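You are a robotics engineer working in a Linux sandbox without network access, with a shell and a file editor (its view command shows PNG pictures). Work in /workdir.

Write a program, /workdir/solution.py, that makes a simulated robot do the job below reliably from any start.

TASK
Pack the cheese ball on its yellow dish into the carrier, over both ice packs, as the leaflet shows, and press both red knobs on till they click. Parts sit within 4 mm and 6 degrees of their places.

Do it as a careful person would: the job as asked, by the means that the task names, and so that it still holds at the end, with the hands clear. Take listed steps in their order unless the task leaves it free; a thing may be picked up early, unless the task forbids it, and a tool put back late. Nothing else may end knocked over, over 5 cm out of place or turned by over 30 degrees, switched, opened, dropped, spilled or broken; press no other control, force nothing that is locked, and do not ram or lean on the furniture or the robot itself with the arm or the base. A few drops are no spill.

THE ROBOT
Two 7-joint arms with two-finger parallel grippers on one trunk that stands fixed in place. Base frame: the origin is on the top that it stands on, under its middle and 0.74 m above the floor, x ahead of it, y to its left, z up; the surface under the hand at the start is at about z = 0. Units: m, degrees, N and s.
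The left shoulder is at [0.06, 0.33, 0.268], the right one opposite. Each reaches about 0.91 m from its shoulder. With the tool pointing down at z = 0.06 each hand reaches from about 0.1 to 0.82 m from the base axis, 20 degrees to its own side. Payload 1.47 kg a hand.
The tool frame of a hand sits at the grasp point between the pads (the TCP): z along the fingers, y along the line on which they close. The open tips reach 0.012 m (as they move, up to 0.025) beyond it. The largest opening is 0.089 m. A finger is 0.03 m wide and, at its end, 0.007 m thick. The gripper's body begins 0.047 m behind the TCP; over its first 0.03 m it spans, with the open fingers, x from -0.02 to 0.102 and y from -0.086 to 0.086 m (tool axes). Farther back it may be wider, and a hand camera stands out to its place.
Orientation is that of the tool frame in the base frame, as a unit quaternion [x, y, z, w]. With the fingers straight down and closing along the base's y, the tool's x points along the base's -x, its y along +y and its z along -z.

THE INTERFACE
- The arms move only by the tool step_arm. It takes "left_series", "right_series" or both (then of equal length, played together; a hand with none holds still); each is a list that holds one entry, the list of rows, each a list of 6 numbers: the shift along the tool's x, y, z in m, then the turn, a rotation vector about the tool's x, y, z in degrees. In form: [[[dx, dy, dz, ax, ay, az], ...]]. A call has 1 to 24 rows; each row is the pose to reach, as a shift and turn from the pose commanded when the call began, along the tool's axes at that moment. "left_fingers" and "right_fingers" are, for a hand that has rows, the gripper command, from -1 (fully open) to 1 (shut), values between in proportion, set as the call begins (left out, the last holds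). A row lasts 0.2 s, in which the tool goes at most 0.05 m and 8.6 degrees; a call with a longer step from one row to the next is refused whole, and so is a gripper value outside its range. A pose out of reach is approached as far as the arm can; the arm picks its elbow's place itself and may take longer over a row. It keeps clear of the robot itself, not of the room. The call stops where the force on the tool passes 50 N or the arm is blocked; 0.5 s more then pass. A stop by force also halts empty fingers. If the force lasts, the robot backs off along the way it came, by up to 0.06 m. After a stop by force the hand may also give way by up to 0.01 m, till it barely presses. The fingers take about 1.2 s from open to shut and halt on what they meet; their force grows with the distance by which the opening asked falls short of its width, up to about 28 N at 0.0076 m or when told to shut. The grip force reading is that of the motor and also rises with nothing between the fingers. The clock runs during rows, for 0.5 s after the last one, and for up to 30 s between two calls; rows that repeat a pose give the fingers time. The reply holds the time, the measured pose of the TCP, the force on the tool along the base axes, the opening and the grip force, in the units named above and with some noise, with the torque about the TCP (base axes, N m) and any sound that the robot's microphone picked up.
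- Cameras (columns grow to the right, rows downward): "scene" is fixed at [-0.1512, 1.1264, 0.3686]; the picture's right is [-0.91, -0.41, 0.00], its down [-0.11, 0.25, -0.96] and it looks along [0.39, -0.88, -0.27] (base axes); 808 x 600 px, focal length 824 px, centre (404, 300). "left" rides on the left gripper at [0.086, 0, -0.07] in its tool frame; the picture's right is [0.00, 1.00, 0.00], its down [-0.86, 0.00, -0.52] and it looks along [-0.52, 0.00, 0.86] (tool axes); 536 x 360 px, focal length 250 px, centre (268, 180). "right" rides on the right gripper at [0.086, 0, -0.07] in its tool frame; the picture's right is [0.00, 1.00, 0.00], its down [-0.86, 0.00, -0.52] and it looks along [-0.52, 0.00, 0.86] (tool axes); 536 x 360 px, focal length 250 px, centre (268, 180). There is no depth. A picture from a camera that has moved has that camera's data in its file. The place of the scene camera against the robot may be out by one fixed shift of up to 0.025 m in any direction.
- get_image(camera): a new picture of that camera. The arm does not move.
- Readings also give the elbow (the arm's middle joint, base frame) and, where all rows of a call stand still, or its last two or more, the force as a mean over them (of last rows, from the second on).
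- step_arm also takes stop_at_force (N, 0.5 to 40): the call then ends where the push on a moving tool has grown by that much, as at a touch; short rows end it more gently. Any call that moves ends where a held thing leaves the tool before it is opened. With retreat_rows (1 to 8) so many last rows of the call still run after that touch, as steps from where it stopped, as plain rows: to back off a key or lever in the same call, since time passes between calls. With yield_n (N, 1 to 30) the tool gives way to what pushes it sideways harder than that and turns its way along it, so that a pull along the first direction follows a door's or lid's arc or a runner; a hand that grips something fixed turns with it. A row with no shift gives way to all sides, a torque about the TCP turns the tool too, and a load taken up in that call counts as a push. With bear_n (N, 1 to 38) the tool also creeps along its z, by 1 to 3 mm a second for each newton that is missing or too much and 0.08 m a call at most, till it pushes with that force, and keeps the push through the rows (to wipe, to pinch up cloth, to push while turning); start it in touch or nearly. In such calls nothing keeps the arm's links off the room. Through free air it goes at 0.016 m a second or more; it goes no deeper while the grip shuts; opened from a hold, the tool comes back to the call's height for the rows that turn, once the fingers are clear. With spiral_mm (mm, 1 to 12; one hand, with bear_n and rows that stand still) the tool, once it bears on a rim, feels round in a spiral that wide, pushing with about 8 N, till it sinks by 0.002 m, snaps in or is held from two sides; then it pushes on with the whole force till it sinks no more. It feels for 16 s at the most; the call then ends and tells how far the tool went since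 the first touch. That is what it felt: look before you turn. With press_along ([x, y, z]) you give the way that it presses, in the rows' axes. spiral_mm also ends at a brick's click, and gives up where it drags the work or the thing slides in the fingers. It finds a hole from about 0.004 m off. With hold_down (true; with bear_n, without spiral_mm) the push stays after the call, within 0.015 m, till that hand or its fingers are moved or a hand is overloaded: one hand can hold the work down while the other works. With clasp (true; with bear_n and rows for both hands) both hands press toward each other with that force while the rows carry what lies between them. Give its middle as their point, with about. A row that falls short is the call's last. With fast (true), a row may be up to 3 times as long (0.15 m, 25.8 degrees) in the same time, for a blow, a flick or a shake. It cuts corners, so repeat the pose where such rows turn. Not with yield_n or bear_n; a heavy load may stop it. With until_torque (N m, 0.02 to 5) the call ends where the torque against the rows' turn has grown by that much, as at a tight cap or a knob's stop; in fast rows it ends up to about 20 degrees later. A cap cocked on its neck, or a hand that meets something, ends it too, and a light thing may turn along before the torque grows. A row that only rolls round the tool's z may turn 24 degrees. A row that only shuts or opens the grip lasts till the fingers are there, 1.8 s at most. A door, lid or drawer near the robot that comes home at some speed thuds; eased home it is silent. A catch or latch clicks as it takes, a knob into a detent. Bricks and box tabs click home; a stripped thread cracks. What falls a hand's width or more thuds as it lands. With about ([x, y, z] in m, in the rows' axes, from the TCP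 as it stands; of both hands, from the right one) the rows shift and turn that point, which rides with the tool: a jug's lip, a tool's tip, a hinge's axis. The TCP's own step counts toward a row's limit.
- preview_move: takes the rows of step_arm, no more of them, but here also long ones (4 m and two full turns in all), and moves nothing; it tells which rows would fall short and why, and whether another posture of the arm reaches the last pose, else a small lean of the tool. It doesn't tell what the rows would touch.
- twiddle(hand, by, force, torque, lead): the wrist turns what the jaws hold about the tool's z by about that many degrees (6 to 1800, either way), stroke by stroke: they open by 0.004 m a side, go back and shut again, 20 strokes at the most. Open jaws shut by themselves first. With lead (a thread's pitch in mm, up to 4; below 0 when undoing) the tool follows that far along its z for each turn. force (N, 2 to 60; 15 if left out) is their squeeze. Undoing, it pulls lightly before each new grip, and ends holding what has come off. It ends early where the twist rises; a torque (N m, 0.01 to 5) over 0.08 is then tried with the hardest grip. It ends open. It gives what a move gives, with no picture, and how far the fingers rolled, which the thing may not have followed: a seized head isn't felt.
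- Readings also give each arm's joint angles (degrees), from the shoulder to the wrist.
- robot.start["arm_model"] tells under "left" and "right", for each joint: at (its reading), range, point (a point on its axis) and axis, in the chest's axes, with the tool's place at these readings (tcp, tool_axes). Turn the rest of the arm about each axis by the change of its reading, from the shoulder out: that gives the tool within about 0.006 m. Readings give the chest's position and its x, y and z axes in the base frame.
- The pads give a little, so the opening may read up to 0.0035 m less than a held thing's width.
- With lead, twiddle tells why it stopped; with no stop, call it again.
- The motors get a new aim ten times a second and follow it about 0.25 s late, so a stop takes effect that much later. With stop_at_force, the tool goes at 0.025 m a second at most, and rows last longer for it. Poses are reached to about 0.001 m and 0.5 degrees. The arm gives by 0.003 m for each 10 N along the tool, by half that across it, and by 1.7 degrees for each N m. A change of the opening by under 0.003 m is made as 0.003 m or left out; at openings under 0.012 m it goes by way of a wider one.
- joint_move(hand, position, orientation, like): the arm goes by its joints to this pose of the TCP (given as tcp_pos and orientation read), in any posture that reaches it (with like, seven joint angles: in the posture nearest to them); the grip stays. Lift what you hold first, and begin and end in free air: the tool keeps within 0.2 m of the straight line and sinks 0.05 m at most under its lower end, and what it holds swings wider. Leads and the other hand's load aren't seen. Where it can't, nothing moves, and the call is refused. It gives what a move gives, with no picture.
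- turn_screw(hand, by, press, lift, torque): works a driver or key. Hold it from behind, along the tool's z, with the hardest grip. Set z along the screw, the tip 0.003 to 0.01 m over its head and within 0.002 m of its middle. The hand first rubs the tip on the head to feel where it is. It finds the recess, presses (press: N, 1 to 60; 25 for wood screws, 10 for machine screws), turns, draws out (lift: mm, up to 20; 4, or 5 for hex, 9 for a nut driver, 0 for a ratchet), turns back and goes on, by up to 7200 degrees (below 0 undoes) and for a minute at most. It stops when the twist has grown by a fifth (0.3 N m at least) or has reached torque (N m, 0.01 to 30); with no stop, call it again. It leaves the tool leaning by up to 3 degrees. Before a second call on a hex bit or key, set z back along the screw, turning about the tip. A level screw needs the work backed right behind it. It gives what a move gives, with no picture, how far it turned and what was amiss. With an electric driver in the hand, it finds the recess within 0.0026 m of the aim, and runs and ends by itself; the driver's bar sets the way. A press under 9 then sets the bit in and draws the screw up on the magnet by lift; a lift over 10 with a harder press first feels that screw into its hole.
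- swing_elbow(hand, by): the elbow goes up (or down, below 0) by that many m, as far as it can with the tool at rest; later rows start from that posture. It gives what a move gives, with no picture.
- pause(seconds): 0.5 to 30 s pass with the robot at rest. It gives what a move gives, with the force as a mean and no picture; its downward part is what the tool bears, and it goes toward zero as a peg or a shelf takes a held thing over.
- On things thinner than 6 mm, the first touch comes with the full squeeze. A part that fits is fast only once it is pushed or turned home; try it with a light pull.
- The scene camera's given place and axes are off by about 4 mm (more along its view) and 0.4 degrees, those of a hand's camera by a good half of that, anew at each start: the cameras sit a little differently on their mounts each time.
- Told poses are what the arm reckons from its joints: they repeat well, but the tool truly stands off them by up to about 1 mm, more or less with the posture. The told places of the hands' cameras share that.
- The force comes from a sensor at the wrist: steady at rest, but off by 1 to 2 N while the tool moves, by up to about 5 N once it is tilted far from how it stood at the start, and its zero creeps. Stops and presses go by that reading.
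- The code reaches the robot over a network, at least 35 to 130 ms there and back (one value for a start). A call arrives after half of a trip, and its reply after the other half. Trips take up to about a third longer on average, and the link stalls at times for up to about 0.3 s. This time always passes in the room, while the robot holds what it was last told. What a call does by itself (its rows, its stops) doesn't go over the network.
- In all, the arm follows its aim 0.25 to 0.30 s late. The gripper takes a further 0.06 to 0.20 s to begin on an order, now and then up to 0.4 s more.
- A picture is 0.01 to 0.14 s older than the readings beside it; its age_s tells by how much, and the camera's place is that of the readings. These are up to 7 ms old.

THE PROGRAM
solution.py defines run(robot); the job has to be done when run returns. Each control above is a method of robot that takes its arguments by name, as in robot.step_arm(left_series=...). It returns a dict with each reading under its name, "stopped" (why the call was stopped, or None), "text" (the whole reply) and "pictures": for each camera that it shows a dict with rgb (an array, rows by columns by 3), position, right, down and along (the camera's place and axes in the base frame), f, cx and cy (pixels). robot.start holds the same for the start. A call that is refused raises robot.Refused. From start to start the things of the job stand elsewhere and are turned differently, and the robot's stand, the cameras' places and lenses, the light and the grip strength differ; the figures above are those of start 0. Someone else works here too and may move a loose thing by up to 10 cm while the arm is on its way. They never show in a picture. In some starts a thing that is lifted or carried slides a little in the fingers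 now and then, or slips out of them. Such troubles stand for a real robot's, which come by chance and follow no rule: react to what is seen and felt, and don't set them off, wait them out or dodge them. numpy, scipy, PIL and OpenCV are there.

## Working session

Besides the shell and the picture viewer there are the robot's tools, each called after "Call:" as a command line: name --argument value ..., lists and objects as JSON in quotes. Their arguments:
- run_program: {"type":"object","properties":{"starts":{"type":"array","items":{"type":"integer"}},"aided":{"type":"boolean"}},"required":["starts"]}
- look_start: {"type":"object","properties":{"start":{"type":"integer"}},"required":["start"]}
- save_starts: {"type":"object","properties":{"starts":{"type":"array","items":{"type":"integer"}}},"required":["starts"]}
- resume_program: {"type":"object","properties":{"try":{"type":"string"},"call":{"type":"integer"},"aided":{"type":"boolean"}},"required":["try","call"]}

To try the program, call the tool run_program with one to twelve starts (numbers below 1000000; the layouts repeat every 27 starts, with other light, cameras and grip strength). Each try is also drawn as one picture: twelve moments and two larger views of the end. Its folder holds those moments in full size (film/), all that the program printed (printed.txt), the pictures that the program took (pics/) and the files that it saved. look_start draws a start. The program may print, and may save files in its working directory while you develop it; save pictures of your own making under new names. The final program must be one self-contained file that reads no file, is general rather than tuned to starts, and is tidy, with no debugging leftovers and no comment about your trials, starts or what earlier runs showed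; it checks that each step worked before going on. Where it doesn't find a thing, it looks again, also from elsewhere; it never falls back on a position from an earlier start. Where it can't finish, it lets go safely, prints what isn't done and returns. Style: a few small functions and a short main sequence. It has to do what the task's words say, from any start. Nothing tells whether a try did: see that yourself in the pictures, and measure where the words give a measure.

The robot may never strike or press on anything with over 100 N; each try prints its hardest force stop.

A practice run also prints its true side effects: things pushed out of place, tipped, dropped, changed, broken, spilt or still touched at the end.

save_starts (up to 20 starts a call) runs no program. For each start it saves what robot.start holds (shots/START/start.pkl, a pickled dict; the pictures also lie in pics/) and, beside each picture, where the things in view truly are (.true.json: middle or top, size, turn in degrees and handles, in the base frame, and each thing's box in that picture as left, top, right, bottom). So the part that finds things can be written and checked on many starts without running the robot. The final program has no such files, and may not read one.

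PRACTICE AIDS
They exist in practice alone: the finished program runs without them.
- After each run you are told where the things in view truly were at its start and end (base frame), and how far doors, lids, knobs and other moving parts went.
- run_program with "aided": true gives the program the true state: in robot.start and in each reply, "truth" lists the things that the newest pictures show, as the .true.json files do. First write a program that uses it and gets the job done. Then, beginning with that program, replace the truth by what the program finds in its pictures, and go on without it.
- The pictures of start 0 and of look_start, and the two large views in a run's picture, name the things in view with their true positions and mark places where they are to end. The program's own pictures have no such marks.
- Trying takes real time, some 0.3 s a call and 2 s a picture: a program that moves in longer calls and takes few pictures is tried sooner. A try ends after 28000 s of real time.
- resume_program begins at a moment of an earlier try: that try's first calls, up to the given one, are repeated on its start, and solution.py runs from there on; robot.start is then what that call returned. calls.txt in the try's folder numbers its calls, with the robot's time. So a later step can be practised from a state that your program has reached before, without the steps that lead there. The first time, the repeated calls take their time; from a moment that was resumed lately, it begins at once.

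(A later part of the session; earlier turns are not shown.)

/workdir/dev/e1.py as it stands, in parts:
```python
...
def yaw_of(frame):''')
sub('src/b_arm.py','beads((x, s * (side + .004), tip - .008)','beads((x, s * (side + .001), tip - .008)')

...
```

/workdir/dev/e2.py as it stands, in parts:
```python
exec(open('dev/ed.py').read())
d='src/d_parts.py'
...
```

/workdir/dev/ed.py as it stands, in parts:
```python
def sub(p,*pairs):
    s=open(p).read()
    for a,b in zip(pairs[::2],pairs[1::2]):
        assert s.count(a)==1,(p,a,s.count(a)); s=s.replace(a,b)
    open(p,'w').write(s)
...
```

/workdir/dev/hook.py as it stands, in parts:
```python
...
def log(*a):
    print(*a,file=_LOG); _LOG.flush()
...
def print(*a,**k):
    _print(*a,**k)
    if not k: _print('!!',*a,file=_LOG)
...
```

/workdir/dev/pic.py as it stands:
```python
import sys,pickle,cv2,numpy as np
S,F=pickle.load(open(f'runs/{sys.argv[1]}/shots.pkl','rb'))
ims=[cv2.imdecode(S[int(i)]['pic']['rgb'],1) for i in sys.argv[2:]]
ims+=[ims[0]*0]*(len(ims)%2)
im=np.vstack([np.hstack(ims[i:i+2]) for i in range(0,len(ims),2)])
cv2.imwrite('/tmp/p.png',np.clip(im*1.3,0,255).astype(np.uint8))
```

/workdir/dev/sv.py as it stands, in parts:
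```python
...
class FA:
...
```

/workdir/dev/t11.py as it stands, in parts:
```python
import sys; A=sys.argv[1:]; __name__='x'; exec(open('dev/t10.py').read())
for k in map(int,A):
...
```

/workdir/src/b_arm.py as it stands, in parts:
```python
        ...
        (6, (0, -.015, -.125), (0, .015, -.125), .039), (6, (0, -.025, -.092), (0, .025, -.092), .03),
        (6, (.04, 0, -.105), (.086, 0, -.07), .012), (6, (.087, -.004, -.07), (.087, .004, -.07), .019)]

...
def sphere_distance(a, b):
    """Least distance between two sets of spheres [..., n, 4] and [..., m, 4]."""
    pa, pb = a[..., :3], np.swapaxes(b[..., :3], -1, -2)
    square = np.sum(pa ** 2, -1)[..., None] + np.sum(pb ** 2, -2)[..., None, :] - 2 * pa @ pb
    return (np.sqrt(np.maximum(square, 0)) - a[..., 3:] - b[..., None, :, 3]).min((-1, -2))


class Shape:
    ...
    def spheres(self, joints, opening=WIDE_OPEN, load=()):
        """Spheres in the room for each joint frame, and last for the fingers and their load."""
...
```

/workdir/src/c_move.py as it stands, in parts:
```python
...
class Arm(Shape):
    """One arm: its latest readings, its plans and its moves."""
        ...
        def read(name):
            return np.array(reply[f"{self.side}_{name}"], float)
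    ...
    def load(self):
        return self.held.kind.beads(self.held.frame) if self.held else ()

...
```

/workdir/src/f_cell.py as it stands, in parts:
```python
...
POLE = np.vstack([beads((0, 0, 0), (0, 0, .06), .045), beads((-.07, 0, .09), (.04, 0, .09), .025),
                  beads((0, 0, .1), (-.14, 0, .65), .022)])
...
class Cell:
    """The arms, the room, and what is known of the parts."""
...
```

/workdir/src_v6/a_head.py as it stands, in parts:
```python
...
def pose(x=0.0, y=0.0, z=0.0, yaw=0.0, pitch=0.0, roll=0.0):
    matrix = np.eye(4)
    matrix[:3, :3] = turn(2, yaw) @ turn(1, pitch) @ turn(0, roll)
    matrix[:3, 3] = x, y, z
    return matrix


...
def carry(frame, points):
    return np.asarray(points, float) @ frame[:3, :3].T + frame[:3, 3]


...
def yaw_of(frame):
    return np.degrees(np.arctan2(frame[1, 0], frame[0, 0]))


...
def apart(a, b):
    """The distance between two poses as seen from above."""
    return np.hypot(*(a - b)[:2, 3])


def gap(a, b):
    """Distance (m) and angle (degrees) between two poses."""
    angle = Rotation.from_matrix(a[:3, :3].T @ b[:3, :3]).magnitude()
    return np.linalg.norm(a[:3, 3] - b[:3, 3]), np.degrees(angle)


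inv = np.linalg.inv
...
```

```bash
cd /workdir && sed -n 151,185p runs/027_start242/log.txt | cut -c1-230; grep -n "IDENT" runs/027_start242/log.txt | head -3 | cut -c1-200; echo; sed -n 158,172p runs/027_start239/log.txt | cut -c1-230; grep "IDENT" runs/027_start239/log.txt | cut -c1-150 | sed -n 4,20p
```

```text
135 203.2 step r [0.4215, -0.2818, 0.0789] F [0.0, 0.5, 0.2] M [-0.15, 0.09, -0.01] w 0.006 27.3 {'stop_at_force': 5} ['stopped in row 14 (right hand): the force on the tool changed by as much as was asked; the commanded pose now 
  LOWER shelf above 11.3
136 204.3 step r [0.421, -0.2817, 0.0841] F [-0.2, -0.2, -1.8] M [-0.07, -0.03, 0.0] w 0.006 27.3  
137 207.4 step r [0.4204, -0.2786, 0.0678] F [0.1, -0.3, 0.5] M [0.26, 0.01, -0.03] w 0.006 27.2 {'stop_at_force': 5} ['stopped in row 13 (right hand): the force on the tool changed by as much as was asked; the commanded pose now 
  LOWER shelf above 1.5
138 208.9 step r [0.4204, -0.2784, 0.0678] F [-0.1, 0.1, -0.3] M [-0.01, -0.01, 0.0] w 0.022 0.1 {'right_fingers': 0.506} 
139 212.1 step r [0.42, -0.2783, 0.1481] F [0.0, 0.1, -0.5] M [-0.02, 0.01, -0.01] w 0.022 0.0  
141 get_image right shot 32
  FIT20 shelf share 0.97 moved [2.  0.7 4.7] [ 0.  -1.8  0.3] err [-0.2  0.6 -1.1] yaw -0.5 tilt 1.8/3
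  FIT20 base share 0.89 moved [-0.8  0.2 -0. ] [-0. -0.  0.] err [-0.4  0.5 -0.3] yaw 0.2 tilt 0.0/0
!! Trying again: the shelf seems to sit off its place.
142 214.5 join r [0.4199, -0.2789, 0.2102] q [5, -19, 3, 140, 1, 60, 90] 1.1 de 2 F [-0.1, 0.0, -0.5]  
143 216.2 join r [0.4889, -0.3042, 0.3879] q [39, -5, -35, 95, 1, 94, 44] 3.5 de 2 F [0.2, 0.5, -0.6]  
144 218.0 join r [0.4173, -0.2854, 0.5851] q [78, 7, -76, 50, -2, 128, 2] 4.3 de 4 F [-0.1, 0.1, -0.5]  
145 219.4 join l [0.5041, 0.2791, 0.6318] q [75, 7, -74, 49, -2, 107, 1] 6.3 de 3 F [0.4, 0.1, 0.2]  
147 get_image left shot 33
148 221.9 join l [0.4178, 0.2854, 0.5851] q [77, 5, -72, 50, -4, 128, 3] 7.6 de 9 F [0.1, -0.2, 0.1]  
150 get_image left shot 34
151 225.2 step r [0.4174, -0.2857, 0.5848] F [0.1, 0.0, -0.4] M [0.0, 0.03, -0.01] w 0.0888 0.0 {'right_fingers': -1.0} 
152 226.4 join r [0.5037, -0.2794, 0.6308] q [75, 7, -74, 49, -2, 107, 1] 6.3 de 4 F [0.5, -0.6, -0.3]  
154 get_image right shot 35
155 229.0 join r [0.417, -0.2857, 0.585] q [77, 5, -72, 50, -4, 128, 2] 8.2 de 9 F [0.0, -0.3, -0.6]  
157 get_image right shot 36
158 233.9 join l [0.4249, 0.2373, 0.494] q [50, -9, -32, 79, -1, 112, 61] 2.1 de 2 F [0.2, 0.3, 0.0]  
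159 235.8 join l [0.3495, 0.1503, 0.4198] q [24, -24, 6, 108, 2, 95, 120] 2.2 de 4 F [0.0, 0.1, 0.1]  
161 get_image left shot 37
162 239.1 join l [0.4313, 0.2436, 0.4875] q [50, -7, -35, 79, 2, 112, 59] 2.4 de 2 F [0.1, -0.2, 0.4]  
163 241.1 join l [0.4173, 0.2853, 0.5848] q [79, 6, -76, 50, -2, 128, 1] 4.0 de 5 F [0.2, 0.0, 0.2]  
164 243.1 join r [0.425, -0.2382, 0.4943] q [48, -9, -31, 79, 0, 112, 61] 3.3 de 2 F [0.1, -0.1, -0.1]  
165 245.1 join r [0.3499, -0.1495, 0.4199] q [24, -24, 6, 108, 2, 95, 119] 2.1 de 4 F [0.0, 0.0, -0.3]  
167 get_image right shot 38
168 248.4 join r [0.4313, -0.2441, 0.4877] q [48, -7, -34, 79, 2, 112, 59] 3.7 de 3 F [0.1, 0.1, -0.5]  
169 250.3 join r [0.4168, -0.2859, 0.5846] q [79, 6, -76, 50, -3, 128, 2] 4.5 de 7 F [0.0, 0.2, -0.5]  
170 254.1 join r [0.3931, -0.4305, 0.4857] q [30, -15, -40, 84, -3, 114, 13] 2.7 de 4 F [0.0, 0.2, -0.4]  
171 255.7 join r [0.2995, -0.4496, 0.4194] q [-14, -38, -8, 118, -5, 100, 25] 0.6 de 2 F [0.0, 0.2, -0.2]  
214:  IDENT shelf [42, 43, 44] [([0.409, -0.194, 0.037], True, 'err [ 0.1 -0.2  0.9] yaw -0.5 tilt 3.2/3')]
274:  IDENT shelf [54, 55, 56] [([0.409, -0.194, 0.037], True, 'err [ 0.2 -0.3  0.9] yaw -0.6 tilt 3.2/3')]
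334:  IDENT shelf [66, 67, 68] [([0.409, -0.194, 0.037], True, 'err [ 0.1 -0.4  1.2] yaw -0.6 tilt 3.2/3')]

161 279.2 step l [0.2458, 0.4734, 0.0911] F [-0.2, 0.2, -1.7] M [-0.02, -0.04, -0.02] w 0.0532 27.2  
162 280.6 join l [0.2461, 0.4739, 0.2098] q [-17, -52, -17, 159, -14, 73, -30] 0.4 de 3 F [0.1, 0.1, -1.7]  
163 283.0 join l [0.3641, 0.129, 0.2104] q [23, -19, 9, 139, 4, 60, -65] 0.7 de 1 F [0.0, 0.4, -1.8]  
164 289.2 step l [0.364, 0.1264, 0.0955] F [-0.3, 0.3, -1.8] M [-0.03, -0.04, -0.01] w 0.0528 27.7 {'stop_at_force': 8} 
166 get_image left shot 34
  SLID ice pack 4.7mm 0.4deg shot 34 TRUE [-0.1  1.2  5.1] after err [ 0.7 -2.3  0.3] yaw -0.2 tilt 0.4/1
168 get_image left shot 35
  SLID ice pack 4.8mm 0.4deg shot 35 TRUE [-0.1  1.2  5.2] after err [ 0.7 -2.3  0.4] yaw -0.2 tilt 0.4/1
  FIT13 ice pack held share 0.88 moved [ 0.1  0.  -0.9] [-0.   0.1  0. ] err [ 0.7 -2.2 -0.6] yaw -0.2 tilt 0.5/1
  FIT13 base share 0.79 moved [-2.5  2.5  0.2] [-0.   0.  -0.1] err [-0.  -1.5 -0.3] yaw 0.5 tilt 0.0/0
169 293.5 step l [0.3646, 0.152, 0.1] F [-0.3, 0.2, 0.3] M [-0.01, -0.03, -0.03] w 0.0232 1.8 {'stop_at_force': 5} ['stopped in row 3 (left hand): the held thing left the tool; the commanded pose is now the measured one']
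170 295.6 step l [0.3645, 0.1521, 0.1] F [0.1, 0.0, 0.0] M [0.02, 0.02, -0.02] w 0.0524 0.0 {'left_fingers': -0.191} 
!! Trying again: the ice pack slipped out of the fingers.
171 296.9 join l [0.3645, 0.152, 0.2098] q [20, -22, 10, 142, 4, 60, -69] 0.2 de 0 F [0.0, 0.2, -0.2]  
172 298.6 join l [0.47, 0.2201, 0.3912] q [46, -7, -32, 96, 2, 94, -35] 3.7 de 3 F [0.0, 0.0, -0.1]  
  IDENT ice pack [45, 46, 47] [([0.366, 0.152, 0.0], False, 'err [  1.4   0.  -11.6] yaw -0.1 tilt 0.0/0')]
  IDENT ice pack [57, 58, 59] [([0.366, 0.153, 0.0], False, 'err [  1.5   0.5 -11.6] yaw 0.0 tilt 0.0/0')]
  IDENT ice pack [69, 70, 71] [([0.366, 0.152, 0.0], False, 'err [  1.1   0.2 -11.6] yaw -0.0 tilt 0.0/0')]
  IDENT ice pack [81, 82, 83] [([0.366, 0.152, 0.0], False, 'err [  1.3  -0.1 -11.6] yaw 0.0 tilt 0.0/0')]
  IDENT ice pack [93, 94, 95] [([0.366, 0.152, 0.0], False, 'err [  1.2   0.2 -11.6] yaw 0.0 tilt 0.0/0')]
  IDENT ice pack [105, 106, 107] [([0.366, 0.152, 0.0], False, 'err [  1.5  -0.  -11.6] yaw 0.0 tilt 0.0/0')]
  IDENT ice pack [117, 118, 119] [([0.366, 0.152, 0.0], False, 'err [  1.3   0.2 -11.6] yaw 0.0 tilt 0.0/0')]
  IDENT ice pack [129, 130, 131] [([0.366, 0.152, 0.0], False, 'err [  1.4   0.2 -11.6] yaw -0.0 tilt 0.0/0')]
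  IDENT ice pack [141, 142, 143] [([0.366, 0.152, 0.0], False, 'err [  1.2  -0.  -11.6] yaw -0.0 tilt 0.0/0')]
  IDENT ice pack [153, 154, 155] [([0.366, 0.152, 0.0], False, 'err [  1.2   0.4 -11.6] yaw 0.0 tilt 0.0/0')]
  IDENT ice pack [165, 166, 167] [([0.366, 0.152, 0.0], False, 'err [  1.3  -0.1 -11.6] yaw 0.0 tilt 0.0/0')]
  IDENT ice pack [177, 178, 179] [([0.366, 0.152, 0.0], False, 'err [  1.4   0.3 -11.6] yaw -0.0 tilt 0.0/0')]
  IDENT ice pack [189, 190, 191] [([0.367, 0.152, 0.0], False, 'err [  1.5   0.3 -11.6] yaw 0.0 tilt 0.0/0')]
```

```bash
cd /workdir && python dev/pic.py 027_start239 45 46 47 35
```

```text
(no output)
```

View /tmp/p.png

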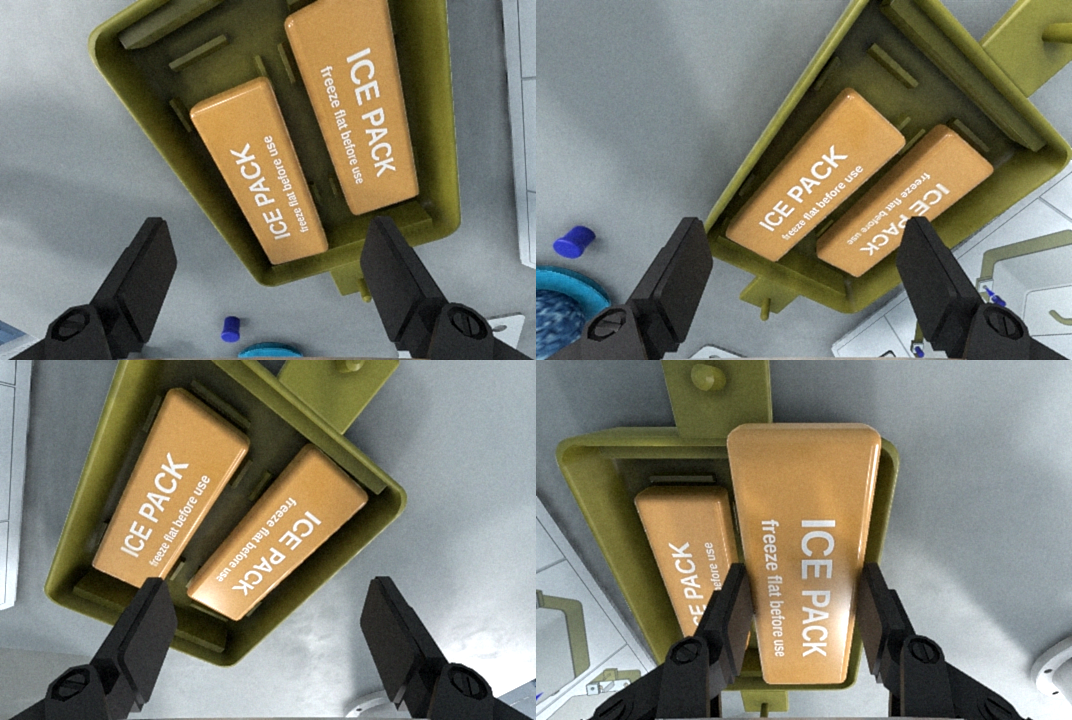

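```bash
cd /workdir && cat > /tmp/q.py <<'E'
exec(open('dev/sv.py').read())
np.set_printoptions(precision=4)
S,F=pickle.load(open('runs/027_start242/shots.pkl','rb'))
for i in (17,18,19,20):
    f=F[i]; sh=S[f['shots'][-1]]; a=FA(sh['rd'],'right'); print(i,f['shots'],'at',a.at[:3,3],a.joints)
    P={n:(af) for n,b,af,h in f['parts']}
    for t in sh['truth']:
        if t['name'] in('carrier base','carrier shelf'): print('   ',t['name'],t['centre'],t['yaw'])
    if i<20:
        for yaw in (0,180):
            T=P['base']@pose(z=.03,yaw=yaw)@inv(P['shelf']); 
            if apart(T,a.at)<.02: print('   target',T[:3,3],'shy',(P['base']@pose(z=.03,yaw=yaw)@pose(-.0013)@inv(P['shelf']))[:3,3],gap(T,a.at)[1], 'base',P['base'][:3,3],yaw_of(P['base']))
E
python /tmp/q.py
```

```text
17 [30] at [ 0.4172 -0.2854  0.1471] [  5.2 -14.5   1.9 146.4   0.6  48.2  89.5]
    carrier base [0.41, -0.197, 0.031] -83.0
    carrier shelf [0.407, -0.202, 0.128] -83.0
   target [ 0.4203 -0.2794  0.0671] shy [ 0.4204 -0.2807  0.0671] 0.3889473925391437 base [ 0.4095 -0.1955  0.0001] 97.28673420858341
18 [31] at [ 0.4205 -0.2785  0.0974] [  5.3  -7.3   3.1 149.2  -0.2  37.9  91.5]
    carrier base [0.41, -0.197, 0.031] -83.0
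    carrier shelf [0.41, -0.195, 0.078] -83.0
   target [ 0.4203 -0.2795  0.0673] shy [ 0.4205 -0.2808  0.0673] 0.18656857461667634 base [ 0.4097 -0.1956  0.0002] 97.1723922314081
19 [30, 31] at [ 0.4205 -0.2785  0.0974] [  5.3  -7.3   3.1 149.2  -0.2  37.9  91.5]
    carrier base [0.41, -0.197, 0.031] -83.0
    carrier shelf [0.41, -0.195, 0.078] -83.0
   target [ 0.4203 -0.2795  0.0676] shy [ 0.4205 -0.2808  0.0676] 0.22077934120704534 base [ 0.4097 -0.1957  0.0002] 97.21512402359909
20 [32] at [ 0.4199 -0.2783  0.1479] [  5.2 -13.8   3.2 145.6   0.5  48.3  90.4]
    carrier base [0.41, -0.197, 0.031] -83.0
    carrier shelf [0.409, -0.195, 0.054] -82.0
```

```bash
cd /workdir && grep -n "=====\|!!\|IDENT\|REFUSED" runs/027_start248/log.txt | head -34 | cut -c1-330 | sed 's/orientation.*like/like/' | sed -E 's/([0-9]\.[0-9]{2})[0-9]+/\1/g'; grep -n -B16 "missed the knob" runs/027_start249/log.txt | cut -c1-220
```

```text
15:===== ice pack left cost 0.11 lean 0 x -0.0 w 0.05 goal tilt 0 open 0.07 
67:===== ice pack right cost 0.63 lean 0 x -0.01 w 0.05 goal tilt 0 open 0.07 
84:!! Trying again: the ice pack slipped out of the fingers.
111:112 joint_move REFUSED it found no way there; nothing moved {'hand': 'right', 'position': [0.11, 0.18, 0.20], 'like': [74.41, 11.15, 9.79, 106.33, -2.12, 62.68, 85.0], 'orientation': [1.0, 1.35e
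113:114 joint_move REFUSED it found no way there; nothing moved {'hand': 'right', 'position': [0.11, 0.18, 0.20], 'like': [74.41, 11.15, 9.79, 106.33, -2.12, 62.68, 85.0], 'orientation': [1.0, 1.35e
115:116 joint_move REFUSED it found no way there; nothing moved {'hand': 'right', 'position': [0.11, 0.18, 0.20], 'like': [74.41, 11.15, 9.79, 106.33, -2.12, 62.68, 85.0], 'orientation': [1.0, 1.35e
116:!! Trying again: the right arm refused a move: it found no way there; nothing moved.
139:145 joint_move REFUSED it found no way there; nothing moved {'hand': 'right', 'position': [0.11, 0.19, 0.20], 'like': [103.37, 11.88, -21.56, 106.15, 4.88, 62.85, 80.0], 'orientation': [1.0, -1.10
141:147 joint_move REFUSED it found no way there; nothing moved {'hand': 'right', 'position': [0.11, 0.19, 0.20], 'like': [103.37, 11.88, -21.56, 106.15, 4.88, 62.85, 80.0], 'orientation': [1.0, -1.10
143:149 joint_move REFUSED it found no way there; nothing moved {'hand': 'right', 'position': [0.11, 0.19, 0.20], 'like': [103.37, 11.88, -21.56, 106.15, 4.88, 62.85, 80.0], 'orientation': [1.0, -1.10
144:!! Trying again: the right arm refused a move: it found no way there; nothing moved.
169:180 joint_move REFUSED it found no way there; nothing moved {'hand': 'right', 'position': [0.11, 0.19, 0.21], 'like': [34.47, 18.04, 54.74, 105.73, -16.27, 64.53, 95.0], 'orientation': [1.0, 3.56
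171:182 joint_move REFUSED it found no way there; nothing moved {'hand': 'right', 'position': [0.11, 0.19, 0.21], 'like': [34.47, 18.04, 54.74, 105.73, -16.27, 64.53, 95.0], 'orientation': [1.0, 3.56
173:184 joint_move REFUSED it found no way there; nothing moved {'hand': 'right', 'position': [0.11, 0.19, 0.21], 'like': [34.47, 18.04, 54.74, 105.73, -16.27, 64.53, 95.0], 'orientation': [1.0, 3.56
174:!! Trying again: the right arm refused a move: it found no way there; nothing moved.
210:228 joint_move REFUSED it found no way there; nothing moved {'hand': 'right', 'position': [0.12, 0.19, 0.20], 'like': [18.30, 37.73, 81.22, 103.76, -39.03, 73.80, 110.0], 'orientation': [1.0, -4.62
212:230 joint_move REFUSED it found no way there; nothing moved {'hand': 'right', 'position': [0.12, 0.19, 0.20], 'like': [18.30, 37.73, 81.22, 103.76, -39.03, 73.80, 110.0], 'orientation': [1.0, -4.62
214:232 joint_move REFUSED it found no way there; nothing moved {'hand': 'right', 'position': [0.12, 0.19, 0.20], 'like': [18.30, 37.73, 81.22, 103.76, -39.03, 73.80, 110.0], 'orientation': [1.0, -4.62
215:!! Trying again: the right arm refused a move: it found no way there; nothing moved.
251:  IDENT ice pack [50, 51] [([0.10, 0.19, -0.0], False, 'err [ 0.3  0.8 -0.1] yaw 0.2 tilt 0.0/0')]
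253:===== ice pack right cost 0.94 lean 10 x 0.00 w 0.05 goal tilt 0 open 0.07 
301:===== shelf right cost 0.04 lean 0 x -0.08 w 0.00 goal tilt 0 open 0.03 
352:===== dish left cost 0.56 lean -10 x -0.06 w 0.00 goal tilt 0 open 0.03 
404:===== dome left cost 0.05 lean 10 x 0.00 w 0.01 goal tilt 0 open 0.04 
422:!! Trying again: the dome slipped out of the fingers.
444:  IDENT dome [92, 93, 94] [([0.37, 0.30, -0.0], False, 'err [ 0.4 -0.4 -0.1] yaw 0.1 tilt 0.0/0')]
446:===== dome left cost 0.03 lean 10 x 0.00 w 0.01 goal tilt 0 open 0.04 
496:===== knob right cost 0.83 lean -10 x -0.00 w 0.02 goal tilt 0 open 0.05 
547:===== knob left cost 0.99 lean -20 x -0.00 w 0.02 goal tilt 0 open 0.05 
585:!! The carrier is packed; both knobs have clicked.
318-===== knob left cost 2.99 lean 0 x -0.0 w 0.0225 goal tilt 0 open 0.051500000000000004 
319-===== knob left cost 2.99 lean 0 x -0.0 w 0.0225 goal tilt 0 open 0.051500000000000004 
320-302 451.5 step l [-0.0048, 0.1992, 0.6157] F [0.2, 0.1, -0.3] M [0.01, 0.02, 0.0] w 0.0521 0.0 {'left_fingers': -0.157} 
321-303 453.7 join l [0.144, -0.0892, 0.5083] q [66, 10, 14, 55, 1, 122, -5] 4.8 de 3 F [0.6, 0.2, -0.4]  
322-304 455.3 join l [0.3903, -0.2194, 0.2861] q [60, 38, -3, 54, 2, 89, -10] 1.4 de 2 F [0.2, 0.5, -0.9]  
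323-305 456.4 join l [0.2146, -0.3224, 0.2111] q [78, 45, -3, 54, 2, 81, -4] 1.8 de 2 F [0.3, 0.1, -0.3]  
324-306 463.0 step l [0.2248, -0.3664, 0.0909] F [0.7, 0.5, -0.8] M [-0.07, 0.1, 0.0] w 0.0521 0.1 {'stop_at_force': 8} 
325-308 get_image left shot 69
326-  FIT41 knob share 0.95 moved [-0.4  2.8  0. ] [-0.  0. -0.] err [0.3 1.3 0. ] yaw 0.0 tilt 0.0/0
327-309 465.8 step l [0.2223, -0.3661, 0.0627] F [0.6, 0.2, -0.7] M [-0.03, 0.08, 0.0] w 0.0521 0.1  
328-311 get_image left shot 70
329-  FIT42 knob share 0.96 moved [-0.5 -0.   0. ] [-0.  0.  0.] err [0.4 0.9 0.1] yaw 0.0 tilt 0.0/0
330-  FIT43 knob share 0.95 moved [-0.3  0.   0. ] [-0.  0. -0.] err [0.4 0.6 0.1] yaw 0.0 tilt 0.0/0
331-312 468.3 step l [0.2227, -0.3666, 0.0611] F [0.1, 0.7, 0.3] M [0.0, 0.01, 0.02] w 0.0521 0.0 {'stop_at_force': 8} ['stopped in row 4 (left hand): the force on the tool changed by as much as was asked; the commanded 
332-313 469.3 step l [0.2229, -0.3668, 0.0612] F [0.4, 0.3, -0.7] M [-0.04, 0.04, 0.0] w 0.0521 0.0 {'left_fingers': -0.157} 
333-314 470.7 step l [0.223, -0.3655, 0.0918] F [0.3, 0.0, -0.3] M [0.01, 0.04, 0.0] w 0.0521 0.0  
334:!! Trying again: the fingers missed the knob.
```

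```bash
cd /workdir && grep -n "=====\|!!\|IDENT" runs/027_start247/log.txt | cut -c1-200; grep -n "=====\|!!\|IDENT" runs/027_start241/log.txt | cut -c1-200 | tail -12; grep -h "LOWER shelf" runs/02[0-7]*/log.txt | awk '{print int($4+.5)}' | sort -n | uniq -c | tr '\n' ';'; for k in "ice pack" dish dome knob; do echo; echo -n "$k: "; grep -h "LOWER $k" runs/02[0-7]*/log.txt | awk '{print int($NF+.5)}' | sort -n | uniq -c | tr -s ' ' | tr '\n' ';'; done
```

```text
14:===== ice pack right cost 0.23 lean 0 x -0.0 w 0.053 goal tilt 0 open 0.075 
22:!! Trying again: the ice pack is not where it was.
52:  IDENT ice pack [9, 10, 11] [([0.298, 0.305, -0.0], False, 'err [ 0.6 -0.2 -0.2] yaw 0.3 tilt 0.0/0')]
68:  IDENT ice pack [12, 13, 14] [([0.223, 0.483, 0.0], False, 'err [0.4 1.  0. ] yaw -0.1 tilt 0.0/0')]
70:===== ice pack right cost 0.12 lean 0 x -0.0 w 0.053 goal tilt 0 open 0.075 
89:!! Trying again: the ice pack slipped out of the fingers.
149:  IDENT ice pack [27, 28, 29] [([0.223, 0.483, 0.0], False, 'err [0.  1.2 0. ] yaw -0.2 tilt 0.0/0')]
166:  IDENT ice pack [30, 31, 32] [([0.299, 0.042, 0.025], True, 'err [-0.1 -0.5  1.7] yaw -0.7 tilt 14.6/14')]
173:===== ice pack left cost 3.07 lean 0 x 0.055 w 0.053 goal tilt 0 open 0.075 TO TABLE
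174:===== ice pack left cost 3.07 lean 0 x 0.055 w 0.053 goal tilt 0 open 0.075 TO TABLE
227:  IDENT ice pack [41, 42, 43] [([0.439, 0.023, 0.0], False, 'err [ 0.1 -1.1  0.1] yaw -0.7 tilt 0.0/0')]
243:  IDENT ice pack [44, 45, 46] [([0.223, 0.483, 0.0], False, 'err [0.2 1.  0. ] yaw -0.2 tilt 0.0/0')]
245:===== ice pack left cost 0.86 lean 10 x 0.004 w 0.053 goal tilt 0 open 0.075 
312:  IDENT ice pack [58, 59, 60] [([0.439, 0.023, 0.0], False, 'err [ 0.1 -1.3  0.1] yaw -0.7 tilt 0.0/0')]
314:===== ice pack right cost 0.96 lean 0 x -0.035 w 0.053 goal tilt 0 open 0.075 
362:===== shelf left cost 0.07 lean 0 x -0.087 w 0.006 goal tilt 0 open 0.035 
413:===== dish left cost 0.56 lean -10 x -0.069 w 0.006 goal tilt 0 open 0.035 
465:===== dome left cost 0.07 lean 10 x 0.004 w 0.013 goal tilt 0 open 0.042 
516:===== knob left cost 0.73 lean -10 x -0.004 w 0.0225 goal tilt 0 open 0.051500000000000004 
572:===== knob left cost 5.45 lean -30 x -0.015 w 0.0225 goal tilt 0 open 0.051500000000000004 
573:===== knob left cost 5.45 lean -30 x -0.015 w 0.0225 goal tilt 0 open 0.051500000000000004 
612:!! The carrier is packed; both knobs have clicked.
369:  IDENT knob [76, 77, 78] [([0.599, -0.365, 0.01], False, 'err [ 0.6 -0.5  0.2] yaw 0.0 tilt 85.2/82')]
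376:===== knob right cost 5.4 lean 90 x 0.018 w 0.022 goal tilt 85 open 0.051000000000000004 TO TABLE
377:===== knob right cost 5.4 lean 90 x 0.018 w 0.022 goal tilt 85 open 0.051000000000000004 TO TABLE
432:  IDENT knob [87, 88, 89] [([0.251, -0.017, 0.01], False, 'err [1.  0.2 0.2] yaw 0.0 tilt 85.2/82')]
439:===== knob left cost 3.09 lean -30 x -0.015 w 0.0225 goal tilt 0 open 0.051500000000000004 TO TABLE
440:===== knob left cost 3.09 lean -30 x -0.015 w 0.0225 goal tilt 0 open 0.051500000000000004 TO TABLE
499:  IDENT knob [98, 99, 100] [([0.241, 0.021, -0.0], False, 'err [ 0.9 -0.3 -0. ] yaw 0.0 tilt 0.0/0')]
501:===== knob left cost 0.69 lean -10 x -0.004 w 0.0225 goal tilt 0 open 0.051500000000000004 
511:!! Trying again: the knob is not where it was.
540:  IDENT knob [107, 108, 109] [([0.239, -0.076, 0.0], False, 'err [ 0.8 -0.3  0.1] yaw 0.0 tilt 0.0/0')]
542:===== knob right cost 0.71 lean -10 x -0.004 w 0.0225 goal tilt 0 open 0.051500000000000004 
580:!! The carrier is packed; both knobs have clicked.
     42 0;      5 1;      1 2;      1 10;      2 11;      1 12;
ice pack:  3 -1; 96 0; 2 1; 2 2; 2 3; 2 5; 1 6;
dish:  36 0; 2 1; 8 2; 6 3; 4 4; 15 5; 54 6; 93 7; 30 8; 2 9; 3 13; 7 14;
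dome:  1 -1; 38 0; 5 1; 2 2; 1 3; 1 17; 1 18; 1 19; 1 20; 3 22;
knob:  6 0; 16 1; 37 2; 3 3; 1 9; 1 10; 20 11; 12 12; 1 13; 1 14;
```

```bash
cd /workdir && for k in "ice pack" shelf dish dome knob; do echo; echo -n "$k: "; grep -h "LOWER $k" runs/02[2-7]*/log.txt | awk '{print int($NF+.5)}' | sort -n | uniq -c | tr -s ' ' | tr '\n' ';'; done; echo; sed -n 335,400p runs/027_start249/log.txt | grep -A12 "=====" | cut -c1-200 | tail -14; python dev/pic.py 027_start249 69 70; python - <<'E'
import cv2
im=cv2.imread('/tmp/p.png'); cv2.imwrite('/tmp/p.png',im[...,::-1])
E
sed -i 's/np.clip(im\*1.3/np.clip(im[...,::-1]*1.3/' dev/pic.py
```

```text
ice pack:  3 -1; 72 0; 2 1; 2 2; 2 3; 2 5; 1 6;
shelf:  30 0; 5 1; 1 2; 1 10; 2 11; 1 12;
dish:  28 0; 2 1; 6 2; 5 3; 3 4; 14 5; 54 6; 93 7; 30 8; 2 9; 3 13; 7 14;
dome:  1 -1; 27 0; 3 1; 2 2; 1 3; 1 19; 1 20; 3 22;
knob:  3 0; 11 1; 27 2; 3 3; 1 9; 1 10; 16 11; 8 12; 1 13;
===== knob left cost 2.84 lean 0 x -0.0 w 0.0225 goal tilt 0 open 0.051500000000000004 
===== knob left cost 2.84 lean 0 x -0.0 w 0.0225 goal tilt 0 open 0.051500000000000004 
353 530.1 step l [-0.0052, 0.199, 0.6155] F [0.4, 0.2, -0.6] M [0.01, 0.05, 0.02] w 0.0521 0.0 {'left_fingers': -0.157} 
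354 532.4 join l [0.1431, -0.0901, 0.5093] q [67, 11, 16, 54, -3, 122, -6] 0.9 de 2 F [0.4, -0.3, -0.3]  
355 534.6 join l [0.3873, -0.2255, 0.287] q [55, 39, 9, 53, -6, 89, -11] 1.2 de 3 F [0.3, 0.3, -0.1]  
356 536.5 join l [0.2136, -0.3239, 0.2111] q [72, 46, 10, 54, -8, 81, -5] 1.0 de 2 F [0.6, 0.2, -0.6]  
357 543.1 step l [0.2219, -0.3675, 0.091] F [0.4, 0.4, -0.4] M [-0.05, 0.05, 0.01] w 0.0521 0.1 {'stop_at_force': 8} 
359 get_image left shot 78
  FIT44 knob share 0.95 moved [1.3 0.4 0. ] [-0.  0.  0.] err [0.3 1.1 0. ] yaw 0.0 tilt 0.0/0
360 545.8 step l [0.2221, -0.3658, 0.0618] F [0.1, 0.3, -0.6] M [-0.03, 0.02, 0.01] w 0.0521 0.0  
362 get_image left shot 79
  FIT45 knob share 0.94 moved [-0.2 -0.3  0. ] [-0.  0.  0.] err [0.6 1.  0. ] yaw 0.0 tilt 0.0/0
  FIT46 knob share 0.96 moved [-0.2  0.   0. ] [-0.  0.  0.] err [0.5 0.8 0.1] yaw 0.0 tilt 0.0/0
363 549.2 step l [0.2221, -0.3661, 0.0321] F [0.6, -1.1, 0.6] M [0.15, 0.07, -0.02] w 0.0521 0.1 {'stop_at_force': 8} 
```

View /tmp/p.png

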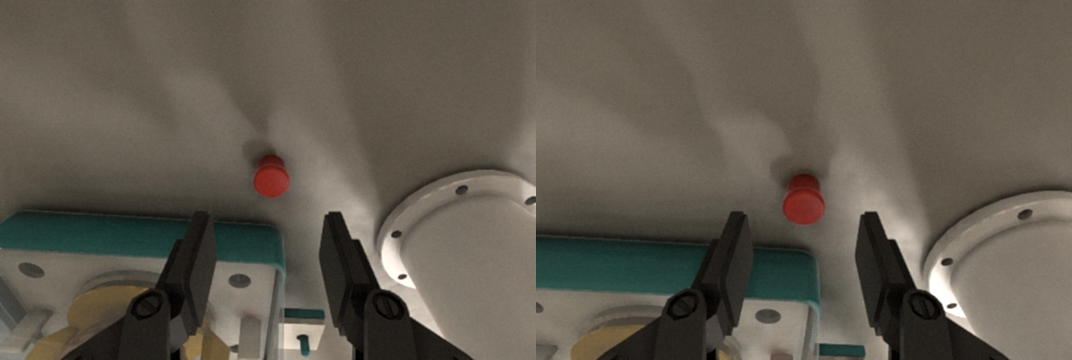

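```bash
cd /workdir && cat > /tmp/q.py <<'E'
exec(open('dev/sv.py').read())
st=pickle.load(open('shots/0/start.pkl','rb')); P=st['pictures']['scene']
class FR:
    start=st
a=Arm(FR,'left'); R=np.array([P['right'],P['down'],P['along']])
def pix(p): c=(np.asarray(p)-P['position'])@R.T; return np.array([P['cx'],P['cy']])+P['f']*c[...,:2]/c[...,2:],c[...,2]
c,_=pix(carry(a.at,(0,0,-.11))); sc=2.4; w,h=220,330
im=cv2.resize(cv2.getRectSubPix(P['rgb'][...,::-1].copy(),(w,h),tuple(c.tolist())),None,fx=sc,fy=sc,interpolation=cv2.INTER_CUBIC); im=np.clip(im*1.6,0,255).astype(np.uint8); im2=im.copy()
for g in a.spheres(a.joints)[5:]:
    for s in g:
        p,z=pix(s[:3]); cv2.circle(im2,tuple(((p-c+(w/2,h/2))*sc).astype(int).tolist()),int(s[3]*P['f']/z*sc),(0,255,0),1)
cv2.imwrite('/tmp/p.png',np.hstack([im,im2]))
S,F=pickle.load(open('runs/027_start249/shots.pkl','rb'))
for i in (70,79):
    b=FA(S[i]['rd'],'left'); print(b.at,b.joints); print([(t['name'],t['centre'],t['yaw']) for t in S[i]['truth']])
E
python /tmp/q.py
```

```text
[[ 0.168 -0.986  0.     0.222]
 [-0.986 -0.168 -0.    -0.366]
 [ 0.     0.    -1.     0.063]
 [ 0.     0.     0.     1.   ]] [77.5 65.9 -1.6 41.9  1.5 72.3 -4.1]
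[('carrier base', [0.304, -0.224, 0.031], 5.0), ('ice pack', [0.3, -0.185, 0.016], 5.0), ('ice pack', [0.309, -0.264, 0.016], -174.0), ('carrier shelf', [0.306, -0.224, 0.048], 5.0), ('cheese ball dish', [0.306, -0.223, 0.081], 5.0), ('carrier dome', [0.305, -0.224, 0.11], -175.0), ('locking knob', [0.437, -0.212, 0.058], -39.0), ('locking knob', [0.222, -0.367, 0.011], -11.0), ('leaflet', [0.636, -0.204, 0.133], -90.0)]
[[ 0.09  -0.996 -0.001  0.222]
 [-0.996 -0.09   0.001 -0.366]
 [-0.001  0.001 -1.     0.062]
 [ 0.     0.     0.     1.   ]] [73.3 66.3  9.4 41.5 -9.  72.7 -5. ]
[('carrier base', [0.304, -0.224, 0.031], 5.0), ('ice pack', [0.3, -0.185, 0.016], 5.0), ('ice pack', [0.309, -0.264, 0.016], -174.0), ('carrier shelf', [0.306, -0.224, 0.048], 5.0), ('cheese ball dish', [0.306, -0.223, 0.081], 5.0), ('carrier dome', [0.305, -0.224, 0.11], -175.0), ('locking knob', [0.437, -0.212, 0.058], -39.0), ('locking knob', [0.222, -0.367, 0.011], -11.0), ('leaflet', [0.636, -0.204, 0.133], -90.0)]
```

View /tmp/p.png

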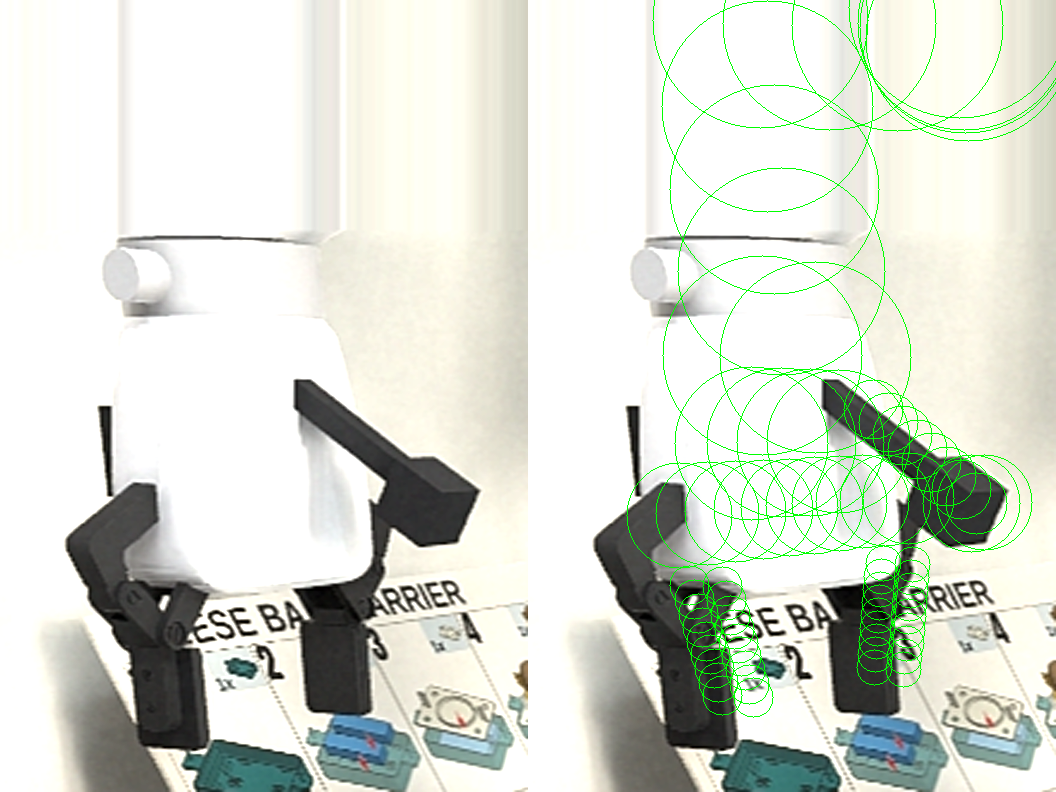

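```bash
cd /workdir && cat > /tmp/q.py <<'E'
exec(open('dev/sv.py').read())
ims=[]
for k,side in ((0,'right'),(3,'left'),(3,'right'),(8,'left'),(14,'left'),(20,'left')):
    st=pickle.load(open(f'shots/{k}/start.pkl','rb')); P=st['pictures']['scene']
    class FR: start=st
    a=Arm(FR,side); R=np.array([P['right'],P['down'],P['along']])
    def pix(p): c=(np.asarray(p)-P['position'])@R.T; return np.array([P['cx'],P['cy']])+P['f']*c[...,:2]/c[...,2:],c[...,2]
    c,z=pix(carry(a.at,(0,0,-.08))); w=int(.26*P['f']/z)
    im=cv2.resize(cv2.getRectSubPix(P['rgb'][...,::-1].copy(),(w,w),tuple(c.tolist())),(380,380),interpolation=cv2.INTER_CUBIC); ims.append(im); print(k,side,np.round(carry(inv(a.at),P['position']),2))
cv2.imwrite('/tmp/p.png',np.vstack([np.hstack(ims[:3]),np.hstack(ims[3:])]))
E
python /tmp/q.py
```

```text
0 right [ 0.54  1.18 -0.05]
3 left [ 0.39 -0.36 -0.95]
3 right [ 0.06  0.22 -0.99]
8 left [ 0.47  0.05 -0.43]
14 left [ 0.47  0.03 -0.43]
20 left [ 0.49 -0.27 -0.88]
```

View /tmp/p.png

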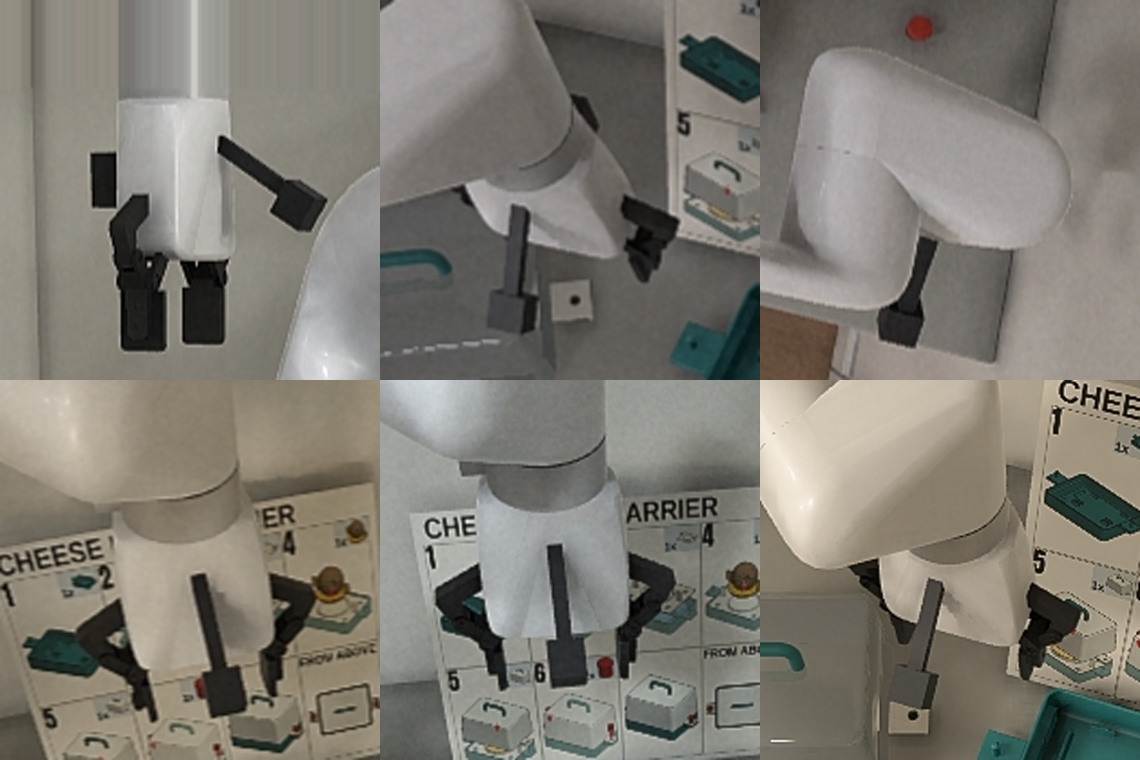

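```bash
cd /workdir && grep -E "LOWER (dish|dome|ice pack|shelf) above ([4-9]|[12][0-9])\." runs/02[2-7]*/log.txt | sed 's/\/log.txt: *LOWER//; s/ above.*//' | uniq -c; cat > /tmp/q.py <<'E'
__name__='x'; import sys; exec(open('dev/t10.py').read())
import glob,re
seen=set()
for f in sorted(glob.glob('runs/02[0-7]*/log.txt')):
    k=int(f.split('start')[1].split('/')[0])%27; q={}; cell=None
    for l in open(f):
        m=re.match(r'\d+ [\d.]+ join ([lr]) \[.*?\] q (\[.*?\])',l)
        if m: q[m[1]]=np.array(eval(m[2]),float)
        if 'REFUSED' in l:
            d=eval(l[l.index('{'):]); like=np.array(d['like']); key=(f,tuple(like.round()))
            if key in seen: continue
            seen.add(key); cell=cell or Cell(FR(k)); a=cell.arms[d['hand']=='right']; o=cell.arms[d['hand']!='right']
            g=a.spheres(like); col,*limbs=o.spheres(q[o.side[0]]); al=np.vstack(g[1:])
            print(f[5:17],a.side[0],np.round(d['position'],2),like.round().astype(int),'other',q[o.side[0]].astype(int)[:3],'pole %.3f col %.3f limbs %.3f self %.3f %.3f'%(sphere_distance(al,POLE),sphere_distance(al,col),sphere_distance(al,np.vstack(limbs)),sphere_distance(np.vstack(g[4:]),np.vstack(g[:3])),sphere_distance(np.vstack(g[6:]),np.vstack(g[3:5]))),'from',np.abs(q[a.side[0]]-like).max().round())
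E
python /tmp/q.py
```

```text
      5 runs/022_start220 dish
    198 runs/022_start224 dish
      1 runs/023_start230 shelf
      5 runs/023_start232 dome
      1 runs/023_start234 shelf
      3 runs/025_start218 ice pack
      1 runs/026_start218 shelf
      1 runs/027_start242 shelf
      1 runs/027_start247 dish
022_start225 r [0.21 0.37 0.21] [ 55  54  49  54 -41  75  15] other [ 78   6 -75] pole 0.160 col 0.021 limbs 0.037 self 0.129 0.075 from 51.0
027_start248 r [0.12 0.19 0.21] [ 74  11  10 106  -2  63  85] other [ 79   6 -74] pole 0.140 col 0.025 limbs 0.040 self 0.129 0.075 from 45.0
027_start248 r [0.12 0.19 0.21] [103  12 -22 106   5  63  80] other [ 77   4 -71] pole 0.122 col 0.025 limbs 0.047 self 0.129 0.074 from 120.0
027_start248 r [0.12 0.19 0.21] [ 34  18  55 106 -16  65  95] other [ 79   6 -75] pole 0.155 col 0.025 limbs 0.040 self 0.129 0.076 from 66.0
027_start248 r [0.12 0.19 0.21] [ 18  38  81 104 -39  74 110] other [ 79   6 -75] pole 0.162 col 0.026 limbs 0.041 self 0.129 0.078 from 87.0
```

```bash
cd /workdir && cat > /tmp/e3.py <<'E'
exec(open('dev/ed.py').read())
sub('src/b_arm.py',
'''        (6, (.04, 0, -.105), (.086, 0, -.07), .012),''','''        (6, (0, -.043, -.17), (0, .043, -.17), .012), (6, (-.02, 0, -.1), (-.035, 0, -.1), .026),
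        (6, (.04, 0, -.105), (.086, 0, -.07), .012),''')
E
python /tmp/e3.py; python /tmp/q.py;  grep -n -B3 -A22 "LOWER dome above" runs/023_start232/log.txt | grep "LOWER\|FIT\|SLID\|!!" | cut -c1-160 | head -24;  grep -B12 -A3 "LOWER dish above" runs/022_start220/log.txt | grep "LOWER\|FIT\|SLID\|!!" | cut -c1-160 | head -24
```

```text
022_start225 r [0.21 0.37 0.21] [ 55  54  49  54 -41  75  15] other [ 78   6 -75] pole 0.160 col 0.021 limbs 0.037 self 0.129 0.055 from 51.0
027_start248 r [0.12 0.19 0.21] [ 74  11  10 106  -2  63  85] other [ 79   6 -74] pole 0.140 col 0.025 limbs 0.040 self 0.129 0.054 from 45.0
027_start248 r [0.12 0.19 0.21] [103  12 -22 106   5  63  80] other [ 77   4 -71] pole 0.122 col 0.025 limbs 0.046 self 0.129 0.052 from 120.0
027_start248 r [0.12 0.19 0.21] [ 34  18  55 106 -16  65  95] other [ 79   6 -75] pole 0.155 col 0.025 limbs 0.040 self 0.129 0.058 from 66.0
027_start248 r [0.12 0.19 0.21] [ 18  38  81 104 -39  74 110] other [ 79   6 -75] pole 0.162 col 0.026 limbs 0.041 self 0.129 0.066 from 87.0
289-  FIT35 dome held share 0.46 moved [ 0.   0.2 -0.3] [ 0.1 -0.1  0.1] err [-1.  -4.8 -1.6] yaw -0.4 tilt 4.6/1
290-  FIT35 base share 0.88 moved [-0.  -0.1  0.1] [-0. -0. -0.] err [ 0.4  2.9 -0.2] yaw -0.6 tilt 0.0/0
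292:  LOWER dome above 21.7
295:  LOWER dome above 22.1
298:  LOWER dome above 21.7
301:  LOWER dome above 19.4
304:  LOWER dome above 19.7
307:  LOWER dome above -0.5
311-  FIT36 dome share 0.49 moved [ 1.   0.7 -0.3] [-0.1 -0.1 -0.2] err [-0.4  0.8 -1.6] yaw 0.2 tilt 0.1/0
312-  FIT36 base share 0.52 moved [-1.6  0.3 -0. ] [ 0.  -0.   0.4] err [ 0.1  0.3 -0.2] yaw -0.3 tilt 0.0/0
  FIT24 dish held share 0.98 moved [ 0.  -0.  -0.9] [-0.   0.4  0. ] err [-0.2 -0.9 -1.7] yaw -0.3 tilt 0.4/0
  FIT24 base share 0.78 moved [ 0.6 -1.7  0.1] [ 0.   0.  -0.1] err [ 0.6 -0.7 -0.4] yaw -0.5 tilt 0.0/0
  SLID dish 1.5mm 0.3deg shot 42  [ 0.7 -0.   0.3] after err [-0.6 -1.3 -1.3] yaw 0.3 tilt 0.6/0
  FIT25 dish held share 0.98 moved [-0.1  0.  -0.5] [0.  0.2 0. ] err [-0.6 -1.3 -1.8] yaw 0.3 tilt 0.3/0
  FIT25 base share 0.80 moved [ 0.1 -0.   0. ] [0. 0. 0.] err [ 0.7 -0.7 -0.4] yaw -0.5 tilt 0.0/0
  FIT26 dish held share 0.96 moved [-0.1  0.  -0.3] [-0.   0.1  0. ] err [-0.7 -1.4 -2.1] yaw 0.3 tilt 0.2/0
  FIT26 base share 0.80 moved [0.1 0.  0. ] [ 0.  0. -0.] err [ 0.7 -0.6 -0.4] yaw -0.5 tilt 0.0/0
  LOWER dish above 5.3
  LOWER dish above 5.3
  LOWER dish above 5.0
  LOWER dish above 5.0
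  LOWER dish above 4.7
  LOWER dish above 2.6
```

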